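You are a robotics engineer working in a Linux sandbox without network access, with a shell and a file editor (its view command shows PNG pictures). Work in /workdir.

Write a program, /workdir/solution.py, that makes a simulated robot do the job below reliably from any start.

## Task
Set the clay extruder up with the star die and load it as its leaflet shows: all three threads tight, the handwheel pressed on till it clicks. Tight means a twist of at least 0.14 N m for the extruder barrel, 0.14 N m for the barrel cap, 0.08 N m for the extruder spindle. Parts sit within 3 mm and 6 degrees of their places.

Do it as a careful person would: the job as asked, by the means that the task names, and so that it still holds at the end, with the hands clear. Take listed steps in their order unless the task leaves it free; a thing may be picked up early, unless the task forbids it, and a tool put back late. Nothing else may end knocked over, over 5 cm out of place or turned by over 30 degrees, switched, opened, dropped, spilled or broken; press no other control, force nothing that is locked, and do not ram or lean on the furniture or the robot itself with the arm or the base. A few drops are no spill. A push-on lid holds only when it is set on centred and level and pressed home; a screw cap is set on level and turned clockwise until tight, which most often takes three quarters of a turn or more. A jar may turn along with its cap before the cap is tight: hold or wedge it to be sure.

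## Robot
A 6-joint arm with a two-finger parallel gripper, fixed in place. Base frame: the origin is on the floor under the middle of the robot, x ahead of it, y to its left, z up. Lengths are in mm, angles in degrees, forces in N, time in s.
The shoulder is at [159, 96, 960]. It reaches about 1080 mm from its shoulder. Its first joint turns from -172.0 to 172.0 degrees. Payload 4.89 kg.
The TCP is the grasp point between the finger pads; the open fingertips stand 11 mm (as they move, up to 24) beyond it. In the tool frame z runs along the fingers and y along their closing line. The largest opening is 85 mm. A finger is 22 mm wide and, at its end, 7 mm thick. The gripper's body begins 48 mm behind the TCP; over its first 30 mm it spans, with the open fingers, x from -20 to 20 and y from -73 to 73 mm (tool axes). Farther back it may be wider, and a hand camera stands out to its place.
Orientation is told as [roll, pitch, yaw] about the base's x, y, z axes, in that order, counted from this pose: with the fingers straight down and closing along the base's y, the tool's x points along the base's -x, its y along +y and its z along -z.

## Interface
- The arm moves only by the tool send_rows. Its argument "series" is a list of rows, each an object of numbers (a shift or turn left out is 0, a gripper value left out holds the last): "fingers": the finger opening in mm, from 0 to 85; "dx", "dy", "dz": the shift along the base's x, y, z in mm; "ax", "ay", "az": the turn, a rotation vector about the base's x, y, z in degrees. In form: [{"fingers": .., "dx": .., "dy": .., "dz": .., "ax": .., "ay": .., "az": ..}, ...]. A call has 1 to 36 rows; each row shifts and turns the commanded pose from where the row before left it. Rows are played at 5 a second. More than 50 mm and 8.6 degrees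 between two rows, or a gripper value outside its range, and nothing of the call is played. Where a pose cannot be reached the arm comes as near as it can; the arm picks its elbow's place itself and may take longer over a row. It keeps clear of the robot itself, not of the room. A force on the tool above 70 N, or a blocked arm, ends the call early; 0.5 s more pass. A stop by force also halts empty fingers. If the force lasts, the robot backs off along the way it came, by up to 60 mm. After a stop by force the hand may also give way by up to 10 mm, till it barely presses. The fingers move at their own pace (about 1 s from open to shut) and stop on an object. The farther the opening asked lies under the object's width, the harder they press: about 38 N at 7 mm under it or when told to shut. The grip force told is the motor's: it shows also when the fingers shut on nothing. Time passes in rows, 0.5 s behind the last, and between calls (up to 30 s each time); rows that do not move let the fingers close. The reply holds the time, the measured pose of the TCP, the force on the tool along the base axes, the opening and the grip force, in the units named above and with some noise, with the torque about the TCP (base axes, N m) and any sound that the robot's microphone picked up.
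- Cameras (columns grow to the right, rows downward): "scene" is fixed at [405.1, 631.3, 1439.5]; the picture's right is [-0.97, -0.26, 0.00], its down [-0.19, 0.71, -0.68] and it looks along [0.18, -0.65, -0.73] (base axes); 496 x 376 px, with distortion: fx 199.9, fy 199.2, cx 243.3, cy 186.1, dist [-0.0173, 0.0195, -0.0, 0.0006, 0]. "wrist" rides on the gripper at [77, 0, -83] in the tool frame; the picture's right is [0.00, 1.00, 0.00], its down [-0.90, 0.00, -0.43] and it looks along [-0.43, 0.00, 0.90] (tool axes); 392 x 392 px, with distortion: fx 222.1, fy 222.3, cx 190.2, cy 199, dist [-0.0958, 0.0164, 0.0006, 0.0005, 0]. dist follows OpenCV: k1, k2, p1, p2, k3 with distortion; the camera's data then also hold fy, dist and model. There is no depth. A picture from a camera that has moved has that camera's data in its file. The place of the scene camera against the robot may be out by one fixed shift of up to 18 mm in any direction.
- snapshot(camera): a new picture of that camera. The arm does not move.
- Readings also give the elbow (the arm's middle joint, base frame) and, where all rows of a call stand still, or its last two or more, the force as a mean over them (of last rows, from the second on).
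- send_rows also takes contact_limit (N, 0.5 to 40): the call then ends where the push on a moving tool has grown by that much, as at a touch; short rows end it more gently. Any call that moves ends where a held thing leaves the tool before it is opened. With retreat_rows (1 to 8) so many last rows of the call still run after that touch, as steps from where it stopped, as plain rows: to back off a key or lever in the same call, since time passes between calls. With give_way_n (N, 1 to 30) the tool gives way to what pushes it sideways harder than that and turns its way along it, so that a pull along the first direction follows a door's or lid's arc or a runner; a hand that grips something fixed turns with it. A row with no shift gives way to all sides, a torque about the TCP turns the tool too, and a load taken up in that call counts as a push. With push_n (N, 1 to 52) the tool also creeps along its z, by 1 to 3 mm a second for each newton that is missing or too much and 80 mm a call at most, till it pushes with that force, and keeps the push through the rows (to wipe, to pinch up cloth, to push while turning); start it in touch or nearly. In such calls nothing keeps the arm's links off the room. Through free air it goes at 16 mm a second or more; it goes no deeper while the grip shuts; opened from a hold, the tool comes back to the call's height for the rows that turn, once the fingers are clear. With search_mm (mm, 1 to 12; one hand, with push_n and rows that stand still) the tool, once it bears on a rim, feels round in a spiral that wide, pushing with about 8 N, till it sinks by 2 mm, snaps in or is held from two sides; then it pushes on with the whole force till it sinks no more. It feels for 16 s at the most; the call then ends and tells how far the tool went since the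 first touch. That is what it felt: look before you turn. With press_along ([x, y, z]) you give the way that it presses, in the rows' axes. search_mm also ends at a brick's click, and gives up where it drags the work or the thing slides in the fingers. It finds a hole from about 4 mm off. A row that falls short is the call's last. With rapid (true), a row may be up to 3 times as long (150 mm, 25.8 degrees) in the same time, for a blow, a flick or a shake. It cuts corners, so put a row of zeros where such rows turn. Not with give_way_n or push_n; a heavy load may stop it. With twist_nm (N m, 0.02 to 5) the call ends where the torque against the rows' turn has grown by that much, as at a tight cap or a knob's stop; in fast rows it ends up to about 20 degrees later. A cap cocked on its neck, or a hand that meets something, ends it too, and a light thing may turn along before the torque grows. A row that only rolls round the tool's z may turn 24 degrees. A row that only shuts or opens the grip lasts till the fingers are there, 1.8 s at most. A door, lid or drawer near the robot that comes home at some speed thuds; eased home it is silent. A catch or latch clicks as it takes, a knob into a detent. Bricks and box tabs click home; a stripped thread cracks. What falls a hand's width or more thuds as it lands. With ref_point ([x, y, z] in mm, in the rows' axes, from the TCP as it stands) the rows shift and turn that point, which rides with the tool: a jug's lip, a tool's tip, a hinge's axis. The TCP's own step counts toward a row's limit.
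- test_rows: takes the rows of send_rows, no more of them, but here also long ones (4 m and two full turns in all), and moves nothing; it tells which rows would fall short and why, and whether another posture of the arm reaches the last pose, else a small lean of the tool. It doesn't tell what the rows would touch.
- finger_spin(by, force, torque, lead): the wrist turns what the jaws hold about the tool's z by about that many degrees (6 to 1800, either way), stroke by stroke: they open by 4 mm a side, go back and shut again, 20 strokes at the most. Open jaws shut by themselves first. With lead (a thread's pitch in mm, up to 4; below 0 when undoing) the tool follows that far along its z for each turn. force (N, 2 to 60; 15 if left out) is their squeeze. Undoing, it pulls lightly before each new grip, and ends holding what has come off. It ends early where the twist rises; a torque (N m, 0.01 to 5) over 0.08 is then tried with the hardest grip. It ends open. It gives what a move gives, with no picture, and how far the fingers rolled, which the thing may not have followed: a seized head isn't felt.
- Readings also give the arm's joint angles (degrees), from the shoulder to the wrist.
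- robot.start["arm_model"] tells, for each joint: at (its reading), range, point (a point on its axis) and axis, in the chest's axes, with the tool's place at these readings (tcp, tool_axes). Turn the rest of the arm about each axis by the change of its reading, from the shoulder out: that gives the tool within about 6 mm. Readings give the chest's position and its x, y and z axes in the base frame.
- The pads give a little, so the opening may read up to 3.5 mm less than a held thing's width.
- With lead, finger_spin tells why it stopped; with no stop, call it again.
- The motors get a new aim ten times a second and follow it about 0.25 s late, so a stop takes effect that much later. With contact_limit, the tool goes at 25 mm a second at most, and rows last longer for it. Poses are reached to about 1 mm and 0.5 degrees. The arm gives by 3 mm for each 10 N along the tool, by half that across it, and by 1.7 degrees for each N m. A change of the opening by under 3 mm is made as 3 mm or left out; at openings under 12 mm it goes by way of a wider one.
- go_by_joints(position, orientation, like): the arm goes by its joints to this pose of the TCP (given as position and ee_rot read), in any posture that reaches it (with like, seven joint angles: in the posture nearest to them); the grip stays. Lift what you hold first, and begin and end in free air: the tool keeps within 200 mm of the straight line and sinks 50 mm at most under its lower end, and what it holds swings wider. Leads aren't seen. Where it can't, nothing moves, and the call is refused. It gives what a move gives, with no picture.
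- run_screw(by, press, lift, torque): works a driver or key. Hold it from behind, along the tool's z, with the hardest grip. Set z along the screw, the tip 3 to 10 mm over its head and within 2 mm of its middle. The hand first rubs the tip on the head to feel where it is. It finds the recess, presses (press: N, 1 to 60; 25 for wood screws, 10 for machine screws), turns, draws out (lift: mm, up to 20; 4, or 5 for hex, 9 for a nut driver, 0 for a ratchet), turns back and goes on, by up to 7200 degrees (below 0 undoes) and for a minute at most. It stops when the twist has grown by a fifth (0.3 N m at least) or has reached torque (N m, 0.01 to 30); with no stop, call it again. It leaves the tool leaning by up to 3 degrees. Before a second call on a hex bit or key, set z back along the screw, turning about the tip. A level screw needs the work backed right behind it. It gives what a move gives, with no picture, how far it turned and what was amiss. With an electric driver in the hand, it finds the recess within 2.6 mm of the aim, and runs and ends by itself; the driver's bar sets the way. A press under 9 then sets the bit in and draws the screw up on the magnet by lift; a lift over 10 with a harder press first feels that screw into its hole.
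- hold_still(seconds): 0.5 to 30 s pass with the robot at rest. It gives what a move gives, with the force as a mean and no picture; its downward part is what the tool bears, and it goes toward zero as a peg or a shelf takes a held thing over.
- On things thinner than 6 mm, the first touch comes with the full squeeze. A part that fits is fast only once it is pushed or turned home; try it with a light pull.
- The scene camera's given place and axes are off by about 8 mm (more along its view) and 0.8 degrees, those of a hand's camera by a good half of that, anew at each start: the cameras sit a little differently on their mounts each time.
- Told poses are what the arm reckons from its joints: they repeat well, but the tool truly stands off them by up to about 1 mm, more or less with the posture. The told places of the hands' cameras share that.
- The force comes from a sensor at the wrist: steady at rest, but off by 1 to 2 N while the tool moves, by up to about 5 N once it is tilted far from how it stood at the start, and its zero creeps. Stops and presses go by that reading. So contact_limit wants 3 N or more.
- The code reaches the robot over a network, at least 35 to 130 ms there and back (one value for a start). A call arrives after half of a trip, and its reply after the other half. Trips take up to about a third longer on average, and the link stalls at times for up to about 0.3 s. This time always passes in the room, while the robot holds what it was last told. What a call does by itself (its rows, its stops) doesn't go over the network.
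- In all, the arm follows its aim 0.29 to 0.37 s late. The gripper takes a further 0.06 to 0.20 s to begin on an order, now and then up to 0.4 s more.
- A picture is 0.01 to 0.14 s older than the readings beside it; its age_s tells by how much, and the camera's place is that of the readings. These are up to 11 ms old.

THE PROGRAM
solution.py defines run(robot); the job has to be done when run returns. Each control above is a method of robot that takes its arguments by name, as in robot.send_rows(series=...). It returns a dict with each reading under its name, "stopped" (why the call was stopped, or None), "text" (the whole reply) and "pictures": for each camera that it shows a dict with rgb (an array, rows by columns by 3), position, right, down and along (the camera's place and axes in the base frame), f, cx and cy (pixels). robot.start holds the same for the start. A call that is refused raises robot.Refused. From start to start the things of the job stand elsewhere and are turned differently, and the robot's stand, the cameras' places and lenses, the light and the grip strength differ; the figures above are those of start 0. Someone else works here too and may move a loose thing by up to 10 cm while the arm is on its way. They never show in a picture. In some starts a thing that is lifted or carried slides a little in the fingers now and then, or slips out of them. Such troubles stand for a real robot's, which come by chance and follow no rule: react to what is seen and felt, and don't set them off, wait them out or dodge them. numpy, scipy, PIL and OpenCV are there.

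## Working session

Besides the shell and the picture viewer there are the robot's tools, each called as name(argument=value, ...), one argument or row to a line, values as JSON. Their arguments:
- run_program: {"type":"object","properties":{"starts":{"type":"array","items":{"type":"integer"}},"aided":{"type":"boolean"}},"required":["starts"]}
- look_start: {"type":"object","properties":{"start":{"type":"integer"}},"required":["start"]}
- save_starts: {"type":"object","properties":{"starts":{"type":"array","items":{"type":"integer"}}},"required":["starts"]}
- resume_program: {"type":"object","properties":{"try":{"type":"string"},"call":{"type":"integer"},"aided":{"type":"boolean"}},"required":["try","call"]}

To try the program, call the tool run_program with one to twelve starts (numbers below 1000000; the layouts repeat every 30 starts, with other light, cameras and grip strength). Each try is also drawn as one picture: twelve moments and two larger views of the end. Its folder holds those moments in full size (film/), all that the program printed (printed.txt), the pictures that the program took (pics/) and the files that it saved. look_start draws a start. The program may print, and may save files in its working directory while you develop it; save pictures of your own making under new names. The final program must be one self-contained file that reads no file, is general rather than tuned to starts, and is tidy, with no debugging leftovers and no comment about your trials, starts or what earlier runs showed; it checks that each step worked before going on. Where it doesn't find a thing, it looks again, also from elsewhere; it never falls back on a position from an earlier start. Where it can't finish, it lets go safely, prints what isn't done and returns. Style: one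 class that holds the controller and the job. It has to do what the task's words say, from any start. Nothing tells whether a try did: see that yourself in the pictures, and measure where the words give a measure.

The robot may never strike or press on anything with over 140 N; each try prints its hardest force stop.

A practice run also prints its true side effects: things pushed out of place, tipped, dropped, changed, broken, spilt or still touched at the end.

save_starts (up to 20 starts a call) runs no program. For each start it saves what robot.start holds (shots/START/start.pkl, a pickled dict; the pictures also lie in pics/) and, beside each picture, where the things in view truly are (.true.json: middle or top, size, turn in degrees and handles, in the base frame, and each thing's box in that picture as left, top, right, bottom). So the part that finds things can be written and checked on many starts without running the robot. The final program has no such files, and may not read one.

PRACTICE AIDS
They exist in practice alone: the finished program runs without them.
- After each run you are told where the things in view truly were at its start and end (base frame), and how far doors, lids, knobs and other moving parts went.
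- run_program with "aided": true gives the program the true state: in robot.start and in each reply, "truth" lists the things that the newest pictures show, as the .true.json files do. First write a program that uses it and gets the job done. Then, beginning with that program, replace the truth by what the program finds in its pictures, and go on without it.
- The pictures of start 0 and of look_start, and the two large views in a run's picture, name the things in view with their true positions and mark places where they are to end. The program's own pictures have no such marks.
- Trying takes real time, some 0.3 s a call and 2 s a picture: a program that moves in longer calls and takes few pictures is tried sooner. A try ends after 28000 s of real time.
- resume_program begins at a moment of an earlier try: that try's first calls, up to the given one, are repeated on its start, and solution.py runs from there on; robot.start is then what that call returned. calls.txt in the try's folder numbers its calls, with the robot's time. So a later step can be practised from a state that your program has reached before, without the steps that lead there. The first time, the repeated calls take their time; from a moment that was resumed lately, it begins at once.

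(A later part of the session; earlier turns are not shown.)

```bash
cd /workdir; ls; ls src src/old tmp; cat build.sh; wc -l src/*.py; cat src/00_head.py
```

```text
build.sh
pics
runs
shots
solution.py
src
start0
tmp
src:
00_head.py
01_vision.py
10_motion.py
dev_base.py
dev_collect.py
dev_exp.py
exp.py
old

src/old:
00_head.py
01_vision.py
10_motion.py
dev_base.py
dev_collect.py
dev_exp.py

tmp:
a.png
b.png
base.py
c.py
core_now.py
cs.py
d1.py
d2.py
d3.py
lay.py
lay2.py
m.py
m1.png
m2.png
mont.py
mounts.pkl
o.py
o0.txt
o1.txt
off.py
q.py
sf.py
state_a.pkl
state_b.pkl
state_c.pkl
state_d.pkl
state_e.pkl
state_f.pkl
state_g.pkl
state_h.pkl
state_i.pkl
state_j.pkl
state_k.pkl
t1.py
t2.py
util.py
v.py
wf.py
z.py
z2.py
z3.py
#!/bin/bash
cd /workdir/src; cat [0-9]*.py "$@" > ../solution.py
  192 src/00_head.py
  172 src/01_vision.py
  207 src/10_motion.py
   25 src/dev_base.py
   30 src/dev_collect.py
  103 src/dev_exp.py
   13 src/exp.py
  742 total
"""Assemble and load the clay extruder as its leaflet shows.

Lengths are in mm, angles in degrees.  Poses are 4 x 4 matrices in the base
frame.  A part's own frame has its origin in the middle of its foot and z along
its axis.  The bench frame has its origin on the table under the stand's seat,
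x towards the spindle block and y towards the leaflet.
"""
import itertools

import cv2
import numpy as np
from scipy.optimize import least_squares
from scipy.spatial.transform import Rotation

UP = np.array([0.0, 0.0, 1.0])
TABLE_Z = 740.0
HAND_DOWN = np.diag([-1.0, 1.0, -1.0])

# The arm: foot of the first axis, link lengths and sideways offsets.
ARM_FOOT = np.array([60.0, 0.0, 960.0])
UPPER_ARM, FOREARM, WRIST_SIDE, WRIST_LINK, HAND_LENGTH, ARM_SIDE = 425.0, 392.0, 127.0, 100.0, 242.0, 7.0
JOINT_RANGE = np.array([[-160, 160], [-85, 105], [12, 158], [-55, 260], [25, 155], [-165, 165]])

# The bench, in the bench frame.  Boxes are (x0, x1, y0, y1, z0, z1).
STAND_TOP, SEAT_TOP, BLOCK_TOP = 50.0, 55.0, 37.0
SIDE_WALL, BACK_WALL, FRONT_EDGE, FAR_END = 296.0, 470.0, -200.0, -360.0
LEAFLET_LEFT, LEAFLET_FOOT, LEAFLET_TOP, LEAFLET_LEAN = -205.0, 241.0, 265.0, 28.0
STAND = [(-53, 53, -30, 30, 40, STAND_TOP), (-53, -43, -30, 30, 0, 40), (43, 53, -30, 30, 0, 40),
         (-77, -53, -11, 11, 0, 8), (53, 77, -11, 11, 0, 8)]
BLOCK, BLOCK_HOLE = (120, 180, -20, 40, 0, BLOCK_TOP), (150.0, 10.0, 3.0)
TRAY, TUBS, LIDS = (-425, -235, -8, 238, 0, 25), (-555, -297, -82, -38, 0, 30), (-600, -257, -157, -113, 0, 12)
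FURNITURE = np.array([*STAND, BLOCK, TRAY, TUBS, LIDS], float)

# Each part is a stack of coaxial cylinders (radius, from, to), listed from its foot up.
DIE, LOG = [(14.0, 0, 10), (8.5, 10, 13)], [(10.6, 0, 16)]
SHAPES = {
    'die': DIE, 'ribbon die': DIE, 'hair die': DIE,
    'seal': [(14.0, 0, 9)],
    'barrel': [(23.0, 0, 24), (15.5, 24, 90)],
    'pink log': LOG, 'yellow log': LOG, 'teal log': LOG,
    'piston': [(11.0, 0, 14)],
    'cap': [(20.7, 0, 15), (9.0, 15, 20)],
    'spindle': [(3.8, 0, 40), (13.0, 40, 53), (3.3, 53, 63)],
    'handwheel': [(12.0, 0, 9), (24.5, 9, 21)],
}


def unit(v):
    return v / np.linalg.norm(v, axis=-1, keepdims=True)


def turn(vector):
    """Rotation matrix of a rotation vector in degrees."""
    return Rotation.from_rotvec(np.array(vector, float), degrees=True).as_matrix()


def turn_of(matrix):
    return Rotation.from_matrix(matrix).as_rotvec(degrees=True)


def make_pose(position=(0, 0, 0), rotation=np.eye(3)):
    pose = np.eye(4)
    pose[:3, :3], pose[:3, 3] = rotation, position
    return pose


def shifted(pose, shift):
    pose = pose.copy()
    pose[..., :3, 3] += shift
    return pose


def apply(pose, points):
    """Points of a pose's own frame in the frame around it."""
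    return np.asarray(points, float) @ np.swapaxes(pose[..., :3, :3], -1, -2) + (
        pose[:3, 3] if pose.ndim == 2 else pose[:, None, :3, 3])


def invert(pose):
    return np.linalg.inv(pose)


def hand_rotation(yaw, tilt=0.0):
    """Fingers closing level; a positive tilt lowers the camera and points them away from it."""
    return turn([0, 0, yaw]) @ turn([0, -tilt, 0]) @ HAND_DOWN


def line(start, goal, step, step_turn=6.0):
    """Poses on the straight way after start, up to goal."""
    shift, swing = goal[:3, 3] - start[:3, 3], turn_of(goal[:3, :3] @ start[:3, :3].T)
    count = int(np.ceil(max(np.linalg.norm(shift) / step, np.linalg.norm(swing) / step_turn, 1e-6)))
    return np.array([make_pose(start[:3, 3] + shift * s, turn(swing * s) @ start[:3, :3])
                     for s in np.arange(1, count + 1) / count])


def ring(radius, height, count=24):
    angle = np.arange(count) * 2 * np.pi / count
    return np.stack([radius * np.cos(angle), radius * np.sin(angle), np.full(count, float(height))], 1)


def tip_reach(opening):
    """How far the fingertips stand beyond the TCP."""
    return np.sqrt(57.0 ** 2 - (opening / 2 - 5.5) ** 2) - 32.4


def hand_spheres(opening):
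    """The hand as spheres (x, y, z, radius) in the tool frame."""
    half, tip = opening / 2, tip_reach(opening)
    outline = [(0, 0), (4, 0), (7.5, 0), (13, 7), (0, 8), (13.5, 14), (0, 16), (14, 22), (0, 25), (14, 32)]
    side = [(x, half + y, tip - z, 0) for x in (-11, -5.5, 0, 5.5, 11) for y, z in outline]
    knuckle = np.array([half + 24, tip - 52])
    crank = np.array([np.interp(opening, [0, 28, 85], [50, 57, 63]), np.interp(opening, [0, 28, 85], [-62, -70, -88])])
    side += [(x, *(knuckle + (crank - knuckle) * s), 10) for x in (-5, 5) for s in (0, 0.33, 0.67, 1)]
    side += [(x, half + 9, tip - 45, 9) for x in (-11, 11)] + [(x, 25, -70, 14) for x in (-7, 7)]
    body = [(0, 0, -63, 16), (80, 0, -99, 22), (55, 0, -117, 9), (-42, 0, -94, 18), (-42, 0, -112, 18)]
    body += [(0, 0, z, 42) for z in (-112, -140, -170, -205)]
    return np.array(side + [(x, -y, z, r) for x, y, z, r in side] + body, float)


def solve_arm(poses):
    """Joint angles for tool poses, whether they can be had, and the arm's links as spheres."""
    x, z = poses[:, :3, 0], poses[:, :3, 2]
    wrist = poses[:, :3, 3] - HAND_LENGTH * z - ARM_FOOT
    offset = (WRIST_SIDE + ARM_SIDE) / np.hypot(wrist[:, 0], wrist[:, 1])
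    pan = np.arctan2(wrist[:, 1], wrist[:, 0]) - np.arcsin(np.minimum(offset, 1))
    out = np.stack([np.cos(pan), np.sin(pan), 0 * pan], 1)
    side = np.cross(UP, out)
    lean = np.arctan2(-z[:, 2], (z * out).sum(1))
    link = out * np.sin(lean)[:, None] + UP * np.cos(lean)[:, None]
    bend = wrist - WRIST_LINK * link
    end = bend - WRIST_SIDE * side
    r, h = (end * out).sum(1), end[:, 2]
    elbow = np.arccos(np.clip((r * r + h * h - UPPER_ARM ** 2 - FOREARM ** 2) / (2 * UPPER_ARM * FOREARM), -1, 1))
    lift = np.arctan2(r, h) - np.arctan2(FOREARM * np.sin(elbow), UPPER_ARM + FOREARM * np.cos(elbow))
    joints = np.degrees(np.stack([
        pan, lift, elbow, lift + elbow + np.pi / 2 - lean, np.arccos(np.clip((z * side).sum(1), -1, 1)),
        np.arctan2((np.cross(x, link) * z).sum(1), -(link * x).sum(1))], 1))
    reachable = ((joints >= JOINT_RANGE[:, 0]) & (joints <= JOINT_RANGE[:, 1])).all(1) & (offset < 0.8)
    top = UPPER_ARM * (out * np.sin(lift)[:, None] + UP * np.cos(lift)[:, None]) + ARM_SIDE * side
    centres = [wrist, wrist - 25 * z, (wrist + bend) / 2, bend, bend - 25 * link, (bend + end) / 2, end, end - 25 * side]
    centres += [end + (top - end) * s for s in (0.2, 0.4, 0.6, 0.8, 1)]
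    return joints, reachable, np.stack(centres, 1) + ARM_FOOT


def tool_pose(joints):
    pan, lift, elbow, pitch, swing, roll = np.radians(joints)
    out = np.array([np.cos(pan), np.sin(pan), 0])
    side, lean = np.cross(UP, out), lift + elbow + np.pi / 2 - pitch
    upper, fore, link, normal = (out * np.sin(a) + UP * np.cos(a) for a in (lift, lift + elbow, lean, lean + np.pi / 2))
    z = normal * np.sin(swing) + side * np.cos(swing)
    x = turn(z * np.degrees(roll)) @ -link
    position = (ARM_FOOT + UPPER_ARM * upper + FOREARM * fore + (WRIST_SIDE + ARM_SIDE) * side
                + WRIST_LINK * link + HAND_LENGTH * z)
    return make_pose(position, np.stack([x, np.cross(z, x), z], 1))


def project(view, points):
    """Pixels of points; those out of the lens's field come back far off the picture."""
    local = (np.asarray(points, float) - view['pose'][:3, 3]) @ view['pose'][:3, :3]
    x, y = np.moveaxis(local[..., :2] / np.maximum(local[..., 2:], 1e-3), -1, 0)
    k1, k2, p1, p2, k3 = view['dist']
    r2 = np.minimum(x * x + y * y, 3.0)
    scale = 1 + r2 * (k1 + r2 * (k2 + r2 * k3))
    bent = np.stack([x * scale + 2 * p1 * x * y + p2 * (r2 + 2 * x * x),
                     y * scale + 2 * p2 * x * y + p1 * (r2 + 2 * y * y)], -1)
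    return np.where((r2 < 3.0)[..., None], bent * np.diag(view['K'])[:2] + view['K'][:2, 2], -1e4)


def on_plane(view, pixels, z):
    """Where the rays through pixels meet the level z."""
    flat = cv2.undistortPoints(np.array(pixels, float).reshape(-1, 1, 2), view['K'], view['dist']).reshape(-1, 2)
    rays = np.c_[flat, np.ones(len(flat))] @ view['pose'][:3, :3].T
    eye = view['pose'][:3, 3]
    return eye + rays * (z - eye[2]) / np.minimum(rays[:, 2:], -1e-3)


def sample(image, pixels):
    """Nearest values of a map at pixels, zero outside it."""
    column, row = np.moveaxis(np.round(pixels).astype(int), -1, 0)
    inside = (column >= 0) & (row >= 0) & (column < image.shape[1]) & (row < image.shape[0])
    return image[row * inside, column * inside] * inside


def grid(xs, ys, z):
    return np.array([(x, y, z) for x in xs for y in ys], float)


def camera_pose(picture):
    axes = np.stack([picture['right'], picture['down'], picture['along']], 1)
    return make_pose(picture['position'], Rotation.from_matrix(axes).as_matrix())
```

```bash
cd /workdir; cat src/01_vision.py; cat src/10_motion.py
```

```text
def box(x0, x1, y0, y1, z0, z1):
    return np.array(list(itertools.product((x0, x1), (y0, y1), (z0, z1))), float)


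def cylinder(radius, start, end):
    return np.vstack([ring(radius, start), ring(radius, end)])


def mark(colour, cylinders, holes=()):
    return colour, [cylinder(*each) for each in cylinders], [cylinder(*each) for each in holes]


# Colours as logarithms of red and of blue over green, counted from those of the table.
COLOURS = {'red': (1.0, -0.05), 'pink': (0.57, 0.25), 'teal': (-0.85, 0.0), 'blue': (-0.28, 0.33),
           'wood': (0.41, -0.37), 'brass': (0.28, -0.72), 'yellow': (0.3, -1.5)}
GREY, TABLE_COLOUR, UNSEEN = 0.085, np.array([0.0, -0.11]), 0.3

# What a thing looks like: marks, each a colour with the convex solids that show it and those cut out of them.
MARKS = {
    'die': [mark('brass', DIE)],
    'ribbon die': [mark('grey', DIE)],
    'hair die': [mark('black', DIE)],
    'seal': [mark('red', SHAPES['seal'], [(8.5, 4.5, 4.5)])],
    'barrel': [mark('grey', SHAPES['barrel'])],
    'pink log': [mark('pink', LOG)],
    'yellow log': [mark('yellow', LOG)],
    'teal log': [mark('teal', LOG)],
    'piston': [mark('white', [(11.0, 9, 14)]), mark('grey', SHAPES['piston'])],
    'cap': [mark('black', SHAPES['cap'][:1], SHAPES['cap'][1:]), mark('brass', SHAPES['cap'][1:], [(3.5, 20, 20)])],
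    'spindle': [mark('brass', SHAPES['spindle'][1:2]), mark('grey', SHAPES['spindle'][::2], SHAPES['spindle'][1:2])],
    'handwheel': [mark('red', SHAPES['handwheel'])],
    'seat': [mark('not blue', [(17.8, 0, 0)])],
    'block': [('wood', [box(*BLOCK)], [])],
    'bench': [('blue', [box(*each) for each in STAND], [ring(17.8, SEAT_TOP)]), ('wood', [box(*BLOCK)], [])],
}


def ramp(values, start, end):
    return np.clip((values - start) / (end - start), 0, 1)


def read_picture(picture, pose):
    """A picture with its lens, its camera's pose and its logarithmic colours."""
    log = np.log(cv2.GaussianBlur(np.asarray(picture['rgb'], np.float32), (0, 0), 0.7) + 3)
    return {'pose': pose, 'dist': np.array(picture.get('dist', np.zeros(5)), float),
            'K': np.array([[picture['f'], 0, picture['cx']],
                           [0, picture.get('fy', picture['f']), picture['cy']], [0, 0, 1]], float),
            'tint': log[..., ::2] - log[..., 1:2], 'light': log.mean(2)}


def colour_maps(view, table_colour):
    """For each colour, how much of it each pixel shows, from 0 to 1."""
    tint, maps = (view['tint'] - table_colour).astype(np.float32), {}
    red, blue = tint[..., 0], tint[..., 1]
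    for name, (r, b) in COLOURS.items():
        size = np.hypot(r, b)
        along, across = (red * r + blue * b) / size, np.abs(red * b - blue * r) / size
        maps[name] = ramp(along / size, 0.1, 0.75) * ramp(across / (0.06 + 0.14 * np.abs(along)), 1.5, 0.9)
    maps['yellow'] *= ramp(-blue, 0.8, 1.15)
    maps['brass'] *= ramp(-blue, 1.3, 1.0)
    maps['not blue'] = 1 - maps['blue']
    maps['grey'] = np.clip(red / GREY, -0.4, 1.2) * ramp(np.hypot(red - GREY, blue), 0.2, 0.13)
    maps['table'] = ramp(np.linalg.norm(cv2.GaussianBlur(tint, (0, 0), 1.2), axis=2), 0.06, 0.025)
    weight = maps['table'] * (view['light'] > np.median(view['light']) - 0.7) + 1e-3
    light = view['light'] - cv2.GaussianBlur(view['light'] * weight, (0, 0), 14) / cv2.GaussianBlur(weight, (0, 0), 14)
    plain = ramp(np.hypot(red - GREY, blue), 0.35, 0.2)
    maps['white'], maps['black'] = plain * ramp(light, 0.1, 0.35), plain * ramp(light, -0.25, -0.55)
    return {name: values.astype(np.float32) for name, values in maps.items()}


def draw(outlines, corner, size, fine=4):
    """How much of each pixel of a window the convex hulls of some sets of pixels cover."""
    canvas = np.zeros(np.multiply(size[::-1], fine), np.uint8)
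    for pixels in outlines:
        pixels = (pixels[pixels[:, 0] > -1e3] - corner + 0.5) * fine - 0.5
        if len(pixels) > 2:
            cv2.fillConvexPoly(canvas, cv2.convexHull(np.round(pixels * 8).astype(np.int32)), 255, shift=3)
    return cv2.resize(canvas, tuple(size), interpolation=cv2.INTER_AREA).astype(np.float32) / 255


def grow(mask, pixels):
    return cv2.dilate(mask, cv2.getStructuringElement(cv2.MORPH_ELLIPSE, (2 * pixels + 1,) * 2))


def covered(view, solids, margin=1):
    """Mask of what convex solids, each given by its points, cover in a picture."""
    return grow(draw([project(view, each) for each in solids], 0, view['light'].shape[::-1], 1), margin) > 0


def hand_solids(opening):
    """What the hand's camera sees of the hand, as convex solids in the tool frame."""
    half, tip = opening / 2, tip_reach(opening)
    pad, back = box(-11, 11, half, half + 7.5, tip - 38, tip), box(-8, 8, half + 4, half + 14.5, tip - 38, tip - 6)
    link = np.vstack([box(-19, 19, half + 0.5, half + 17, tip - 48, tip - 38), box(-19, 19, 6, 20, -66, -66)])
    crank = np.vstack([box(-14, 14, half + 10, half + 34, tip - 41, tip - 41), box(-14, 14, 50, 73, -70, -70)])
    return [box(-19, 19, -40, 40, -70, -47)] + [
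        solid * [1, side, 1] for solid in (pad, back, link, crank) for side in (-1, 1)]


def middle(name):
    """The middle of a thing's first mark, in its own frame."""
    return MARKS[name][0][1][0].mean(0)


def match(view, name, pose, reach):
    """Slide a thing level, by up to reach pixels, to where its marks fit a picture best.

    A mark scores by how much more of its colour lies inside it than just around it.  Returns (score, pose).
    """
    marks = [(colour, *[[project(view, apply(pose, solid)) for solid in solids] for solids in groups])
             for colour, *groups in MARKS[name]]
    pixels = np.vstack([outline for _, outlines, _ in marks for outline in outlines])
    if pixels.min() < -300 or pixels.max() > 800:
        return 0.0, pose
    band = int(np.clip(np.ptp(pixels, axis=0).min() / 9, 2, 4))
    corner = np.floor(pixels.min(0)).astype(int) - band - 1
    size = np.ceil(pixels.max(0)).astype(int) + band + 2 - corner
    offset = np.c_[np.eye(2), reach - corner]
    scores = 0
    for colour, solids, holes in marks:
        inside = draw(solids, corner, size) * (1 - draw(holes, corner, size))
        around = grow(inside, band) - inside
        window = cv2.warpAffine(view['maps'][colour], offset, tuple(size + 2 * reach), borderValue=UNSEEN)
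        kernel = inside / (inside.sum() + 1e-3) - around / (around.sum() + 1e-3)
        scores = scores + cv2.matchTemplate(window, kernel, cv2.TM_CCORR) / len(marks)
    row, column = np.unravel_index(scores[1:-1, 1:-1].argmax(), (2 * reach - 1,) * 2)
    peak = scores[row:row + 3, column:column + 3]
    shift = np.array([column + summit(*peak[1]), row + summit(*peak[:, 1])]) + 1 - reach
    centre = apply(pose, middle(name))
    start, end = on_plane(view, project(view, centre) + [0 * shift, shift], centre[2])
    return float(peak[1, 1]), shifted(pose, end - start)


def summit(before, at, after):
    """Where a parabola through three evenly spaced values has its top, from -1 to 1."""
    return float(np.clip((after - before) / max(2 * (2 * at - before - after), 1e-6), -1, 1))


def spun(pose, angle, about):
    """A pose turned about the plumb line through a point."""
    return make_pose(about, turn(UP * angle)) @ shifted(pose, -np.asarray(about))


def refine(view, name, pose, turning):
    """Match a thing closely, turning it too if asked.  Returns (score, pose)."""
    score, pose = match(view, name, pose, 4)
    for step in (10, 6, 4, 3) if turning else ():
        centre = apply(pose, middle(name))
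        scores = [match(view, name, spun(pose, side * step, centre), 4)[0] for side in (-1, 1)]
        score, pose = match(view, name, spun(pose, step * summit(scores[0], score, scores[1]), centre), 4)
    for _ in range(2):
        score, pose = match(view, name, pose, 2)
    return score, pose


def candidates(view, name, tilt, height, turning, count=5):
    """Matches (score, pose) for a thing that rests at a tilt with its origin at a height."""
    blobs = cv2.GaussianBlur(view['maps'][MARKS[name][0][0]], (0, 0), 3.5)
    rows, columns = np.nonzero((blobs >= grow(blobs, 9)) & (blobs > UNSEEN + 0.06))
    rest = make_pose(UP * height, turn([0, tilt, 0]))
    centre = apply(rest, middle(name))
    order = np.argsort(-blobs[rows, columns])[:2 * count]
    found = []
    for spot in on_plane(view, np.c_[columns, rows][order], centre[2]) if len(order) else ():
        pose = shifted(rest, spot - centre)
        reach = int(np.clip(2500 / np.linalg.norm(spot - view['pose'][:3, 3]), 4, 25)) * (2 if turning else 1)
        found.append(max((match(view, name, spun(pose, yaw, spot), reach) for yaw in range(0, 360 if turning else 1, 20)),
                         key=lambda each: each[0]))
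    found.sort(key=lambda each: -each[0])
    return [refine(view, name, pose, turning) for score, pose in found[:count] if score > 0.25]


class ExtruderJob:
    """The controller and the job."""

    def __init__(self, robot):
        self.robot = robot
        self.state = robot.start
        self.aim = self.tool
        self.opening = float(self.state['width'])
        self.mount = invert(self.tool) @ camera_pose(robot.start['pictures']['wrist'])
        self.lens = read_picture(robot.start['pictures']['wrist'], np.eye(4))
        self.bench = None
        self.loose = {}
        self.stack_top = SEAT_TOP
        self.held = None

    # ---- The room as obstacles

    def room_distance(self, points, without=None):
        """Distance of points from the furniture, the assembly and the loose things, the table aside."""
        x, y, z = np.moveaxis(apply(invert(self.bench), points), -1, 0)
        lean = np.radians(LEAFLET_LEAN)
        leaflet = np.maximum.reduce([(LEAFLET_FOOT - y) * np.cos(lean) + z * np.sin(lean),
                                     LEAFLET_X[0] - x, x - LEAFLET_X[1], z - LEAFLET_TOP])
        nearest = np.minimum.reduce([SIDE_WALL - x, BACK_WALL - y, leaflet - 3])
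        if without != 'stack':
            nearest = np.minimum(nearest, np.maximum(np.hypot(x, y) - 28, z - self.stack_top))
        low = z < 160
        x, y, z, points = x[low], y[low], z[low], points[low]
        near = [np.maximum.reduce([x0 - x, x - x1, y0 - y, y - y1, z - top]) for x0, x1, y0, y1, top in BOXES]
        for name, pose in self.loose.items():
            if name != without:
                local = apply(invert(pose), points)
                off_axis, along = np.hypot(local[:, 0], local[:, 1]), local[:, 2]
                spare = 3 if name == 'handwheel' else 0
                near += [np.maximum.reduce([off_axis - r - spare, h0 - along, along - h1]) for r, h0, h1 in SHAPES[name]]
        nearest[low] = np.minimum(nearest[low], np.minimum.reduce(near))
        return nearest

    def clearance(self, poses, opening, load=None, without=None):
        """Room around hand, arm and load (name, pose in the tool) at each pose; negative where it can't be had."""
        poses = np.reshape(poses, (-1, 4, 4))
        _, reachable, links = solve_arm(poses)
        room = np.full(len(poses), -100.0)
        if not reachable.any():
            return room
        spheres = hand_spheres(opening)
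        hand = apply(poses[reachable], spheres[:, :3])
        pedestal = np.hypot(*np.moveaxis(hand[..., :2] - ARM_FOOT[:2], -1, 0)) - 150
        above_table = 4 * (hand[..., 2] - spheres[:, 3] - TABLE_Z)
        gaps = [np.minimum(self.room_distance(hand, without), pedestal) - spheres[:, 3], above_table,
                self.room_distance(links[reachable], without) - 55]
        if load:
            skin = np.vstack([ring(r, h, 10) for r, h0, h1 in SHAPES[load[0]]
                              for h in np.linspace(h0, h1, 2 + int(h1 - h0) // 15)])
            gaps.append(self.room_distance(apply(poses[reachable] @ load[1], skin), without) + 3)
        room[reachable] = np.hstack(gaps).min(1)
        return room

    def in_sight(self, eyes, points, without=None):
        """For each eye, the share of points that nothing in the room hides from it."""
        points = np.reshape(points, (1, -1, 1, 3))
        rays = points + unit(np.reshape(eyes, (-1, 1, 1, 3)) - points) * np.arange(4, 150, 7.0)[:, None]
        return (self.room_distance(rays, without).min(2) > 0).mean(1)

    # ---- Moving

    @property
    def tool(self):
        rotation = Rotation.from_euler('xyz', self.state['ee_rot'], degrees=True).as_matrix()
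        return make_pose(self.state['position'], rotation @ HAND_DOWN)

    def send(self, rows, **options):
        """Play rows; returns why they were stopped, or None."""
        self.state = self.robot.send_rows(series=rows, **options)
        if self.state['stopped'] and 'left the tool' in self.state['stopped']:
            self.held = None
        return self.state['stopped']

    def follow(self, poses, rest=1, **options):
        """Go through poses, a row each; returns why the move was stopped, or None."""
        poses = list(poses) + [poses[-1]] * rest
        for first in range(0, len(poses), 36):
            rows = []
            for pose in poses[first:first + 36]:
                step = np.r_[pose[:3, 3] - self.aim[:3, 3], turn_of(pose[:3, :3] @ self.aim[:3, :3].T)]
                rows.append(dict(zip(('dx', 'dy', 'dz', 'ax', 'ay', 'az'), np.round(step, 4).tolist())))
                self.aim = pose
            stopped = self.send(rows, **options)
            if stopped:
                self.aim = self.tool
                return stopped
        return None

    def move(self, goal, step=12.0, **options):
        return self.follow(line(self.aim, goal, step), **options)

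    def set_fingers(self, opening):
        self.opening = float(np.clip(opening, 0, 85))
        self.send([{'fingers': self.opening}])

    def raised(self, pose, level):
        """The pose lifted to a level, drawn in towards the arm as far as its reach demands."""
        inward = unit((ARM_FOOT - pose[:3, 3]) * [1, 1, 0])
        for pull in range(0, 200, 10):
            high = shifted(pose, UP * max(level - pose[2, 3], 0) + inward * pull)
            if solve_arm(high[None])[1][0]:
                return high
        return pose

    @staticmethod
    def swing(start, goal, step):
        """Poses between two others, evenly by the joints, easing in and out."""
        first, last = solve_arm(np.array([start, goal]))[0]
        rough = np.array([tool_pose(first + (last - first) * s) for s in np.linspace(0, 1, 9)])
        length = np.linalg.norm(np.diff(rough[:, :3, 3], axis=0), axis=1).max()
        angle = np.linalg.norm(turn_of(rough[1:, :3, :3] @ rough[:-1, :3, :3].transpose(0, 2, 1)), axis=1).max()
        count = int(np.ceil(8 * 1.25 * max(length / step, angle / 8.0, 1e-3)))
        share = np.arange(1, count + 1) / count
        share = (share + share * share * (3 - 2 * share)) / 2
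        return np.array([tool_pose(first + (last - first) * s) for s in share])

    def route(self, goal, step):
        """The lowest free way to a pose: up, across (if need be, round by the front of the stand) and down."""
        start, width = self.aim, float(self.state['width'])
        ends = self.clearance([start, goal], width, self.held)
        front = apply(self.bench, [-60, -120, 0])
        for level, detour in itertools.product(TABLE_Z + np.arange(50, 420, 25), (False, True)):
            stations = [self.raised(start, level), self.raised(goal, level)]
            if detour:
                joints = solve_arm(np.array(stations))[0].mean(0)
                facing = np.degrees(np.arctan2(front[1], front[0] - ARM_FOOT[0])) - 12
                stations.insert(1, make_pose([*front[:2], level], hand_rotation(facing - joints[5])))
            legs = list(zip(stations, stations[1:]))
            across = np.vstack([self.swing(a, b, 15.0) for a, b in legs])
            if self.clearance(across, width, self.held).min() < min(14, *self.clearance(
                    [stations[0], stations[-1]], width, self.held).clip(6, None) - 1):
                continue
            if self.held and (across @ self.held[1])[:, 2, 3].min() < TABLE_Z + 20:
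                continue
            rise, sink = line(start, stations[0], 6.0), line(stations[-1], goal, 6.0)
            if all(self.clearance(way, width, self.held).min() > min(end, 3) - 1.5 for way, end in zip((rise, sink), ends)):
                return np.vstack([line(start, stations[0], 20.0), *[self.swing(a, b, step) for a, b in legs],
                                  line(stations[-1], goal, 20.0)])
        raise RuntimeError('no free way for the arm')

    def travel(self, goal):
        """Go to a pose through free air."""
        stopped = self.follow(self.route(goal, 30.0 if self.held else 42.0), rest=2)
        if stopped:
            raise RuntimeError(stopped)
        error = invert(goal) @ self.tool
        if np.linalg.norm(error[:3, 3]) > 2 or np.linalg.norm(turn_of(error[:3, :3])) > 1.5:
            self.aim = self.tool
            self.move(goal)

    # ---- Looking

    def look(self, camera='wrist'):
        picture = self.robot.snapshot(camera=camera)['pictures'][camera]
        if camera == 'scene':
            return read_picture(picture, camera_pose(picture))
        view = read_picture(picture, self.tool @ self.mount)
        view['tool'], view['opening'] = self.tool, float(self.state['width'])
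        return view

    def viewpoints(self, target, distance, yaws, tilts, slope=-0.15):
        """Tool poses that have a target at that distance, a little above the picture's middle."""
        offset = apply(self.mount, unit(np.array([0, slope, 1.0])) * distance)
        rotations = [hand_rotation(yaw, tilt) for tilt in tilts for yaw in yaws]
        return np.array([make_pose(target - rotation @ offset, rotation) for rotation in rotations])

    def turn_cost(self, poses):
        return np.abs(solve_arm(poses)[0][:, 5] - solve_arm(self.aim[None])[0][0, 5])

    def look_at(self, target, distance):
        """Take a picture of a point from as steeply above it as the arm allows."""
        tilts = np.array([-20, -10, 0, 10, 20, 30])
        poses = self.viewpoints(target, distance, range(0, 360, 15), tilts)
        cost = np.repeat(tilts, 24) * 2 + 0.2 * self.turn_cost(poses) + 0.2 * np.abs(solve_arm(poses)[0][:, 5])
        cost += 1000 * np.maximum(30 - self.clearance(poses, self.opening, self.held), 0)
        self.travel(poses[cost.argmin()])
        return self.look()

    @staticmethod
    def match_bench(view):
        """Best match (score, pose) of stand, spindle block and tray in a picture."""
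        red, blue = view['red'], view['blue']
        paint = (blue > 0.15) & (red < -0.25)
        wood = (red > 0.22) & (red < 0.8) & (blue < -0.22) & (blue > -0.95)
        rows, columns = np.nonzero(paint)
        if not len(rows):
            return 0.0, None
        spots = on_plane(view, np.c_[columns, rows], TABLE_Z + STAND_TOP)[:, :2]
        spots = spots[np.abs(np.linalg.norm(spots, axis=1) - 700) < 400]
        spots = np.unique(np.round(spots / 8), axis=0) * 8
        marks = [(grid(np.linspace(-47, 47, 6), np.linspace(-24, 24, 4), STAND_TOP), paint, 1.0),
                 (grid((128, 150, 172), (-12, 10, 32), BLOCK_TOP), wood, 0.6),
                 (grid(np.linspace(-410, -250, 4), np.linspace(10, 220, 4), 5), wood, 0.5)]
        best = 0.0, None
        for yaw in range(0, 360 if len(spots) else 0, 4):
            poses = np.array([make_pose([*spot, TABLE_Z], np.eye(3)) for spot in spots])
            poses[:, :3, :3] = turn([0, 0, yaw])
            score = sum(weight * sample(mask, project(view, apply(poses, points))).mean(1) for points, mask, weight in marks)
            if score.max() > best[0]:
                best = score.max(), poses[score.argmax()]
        return best
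```

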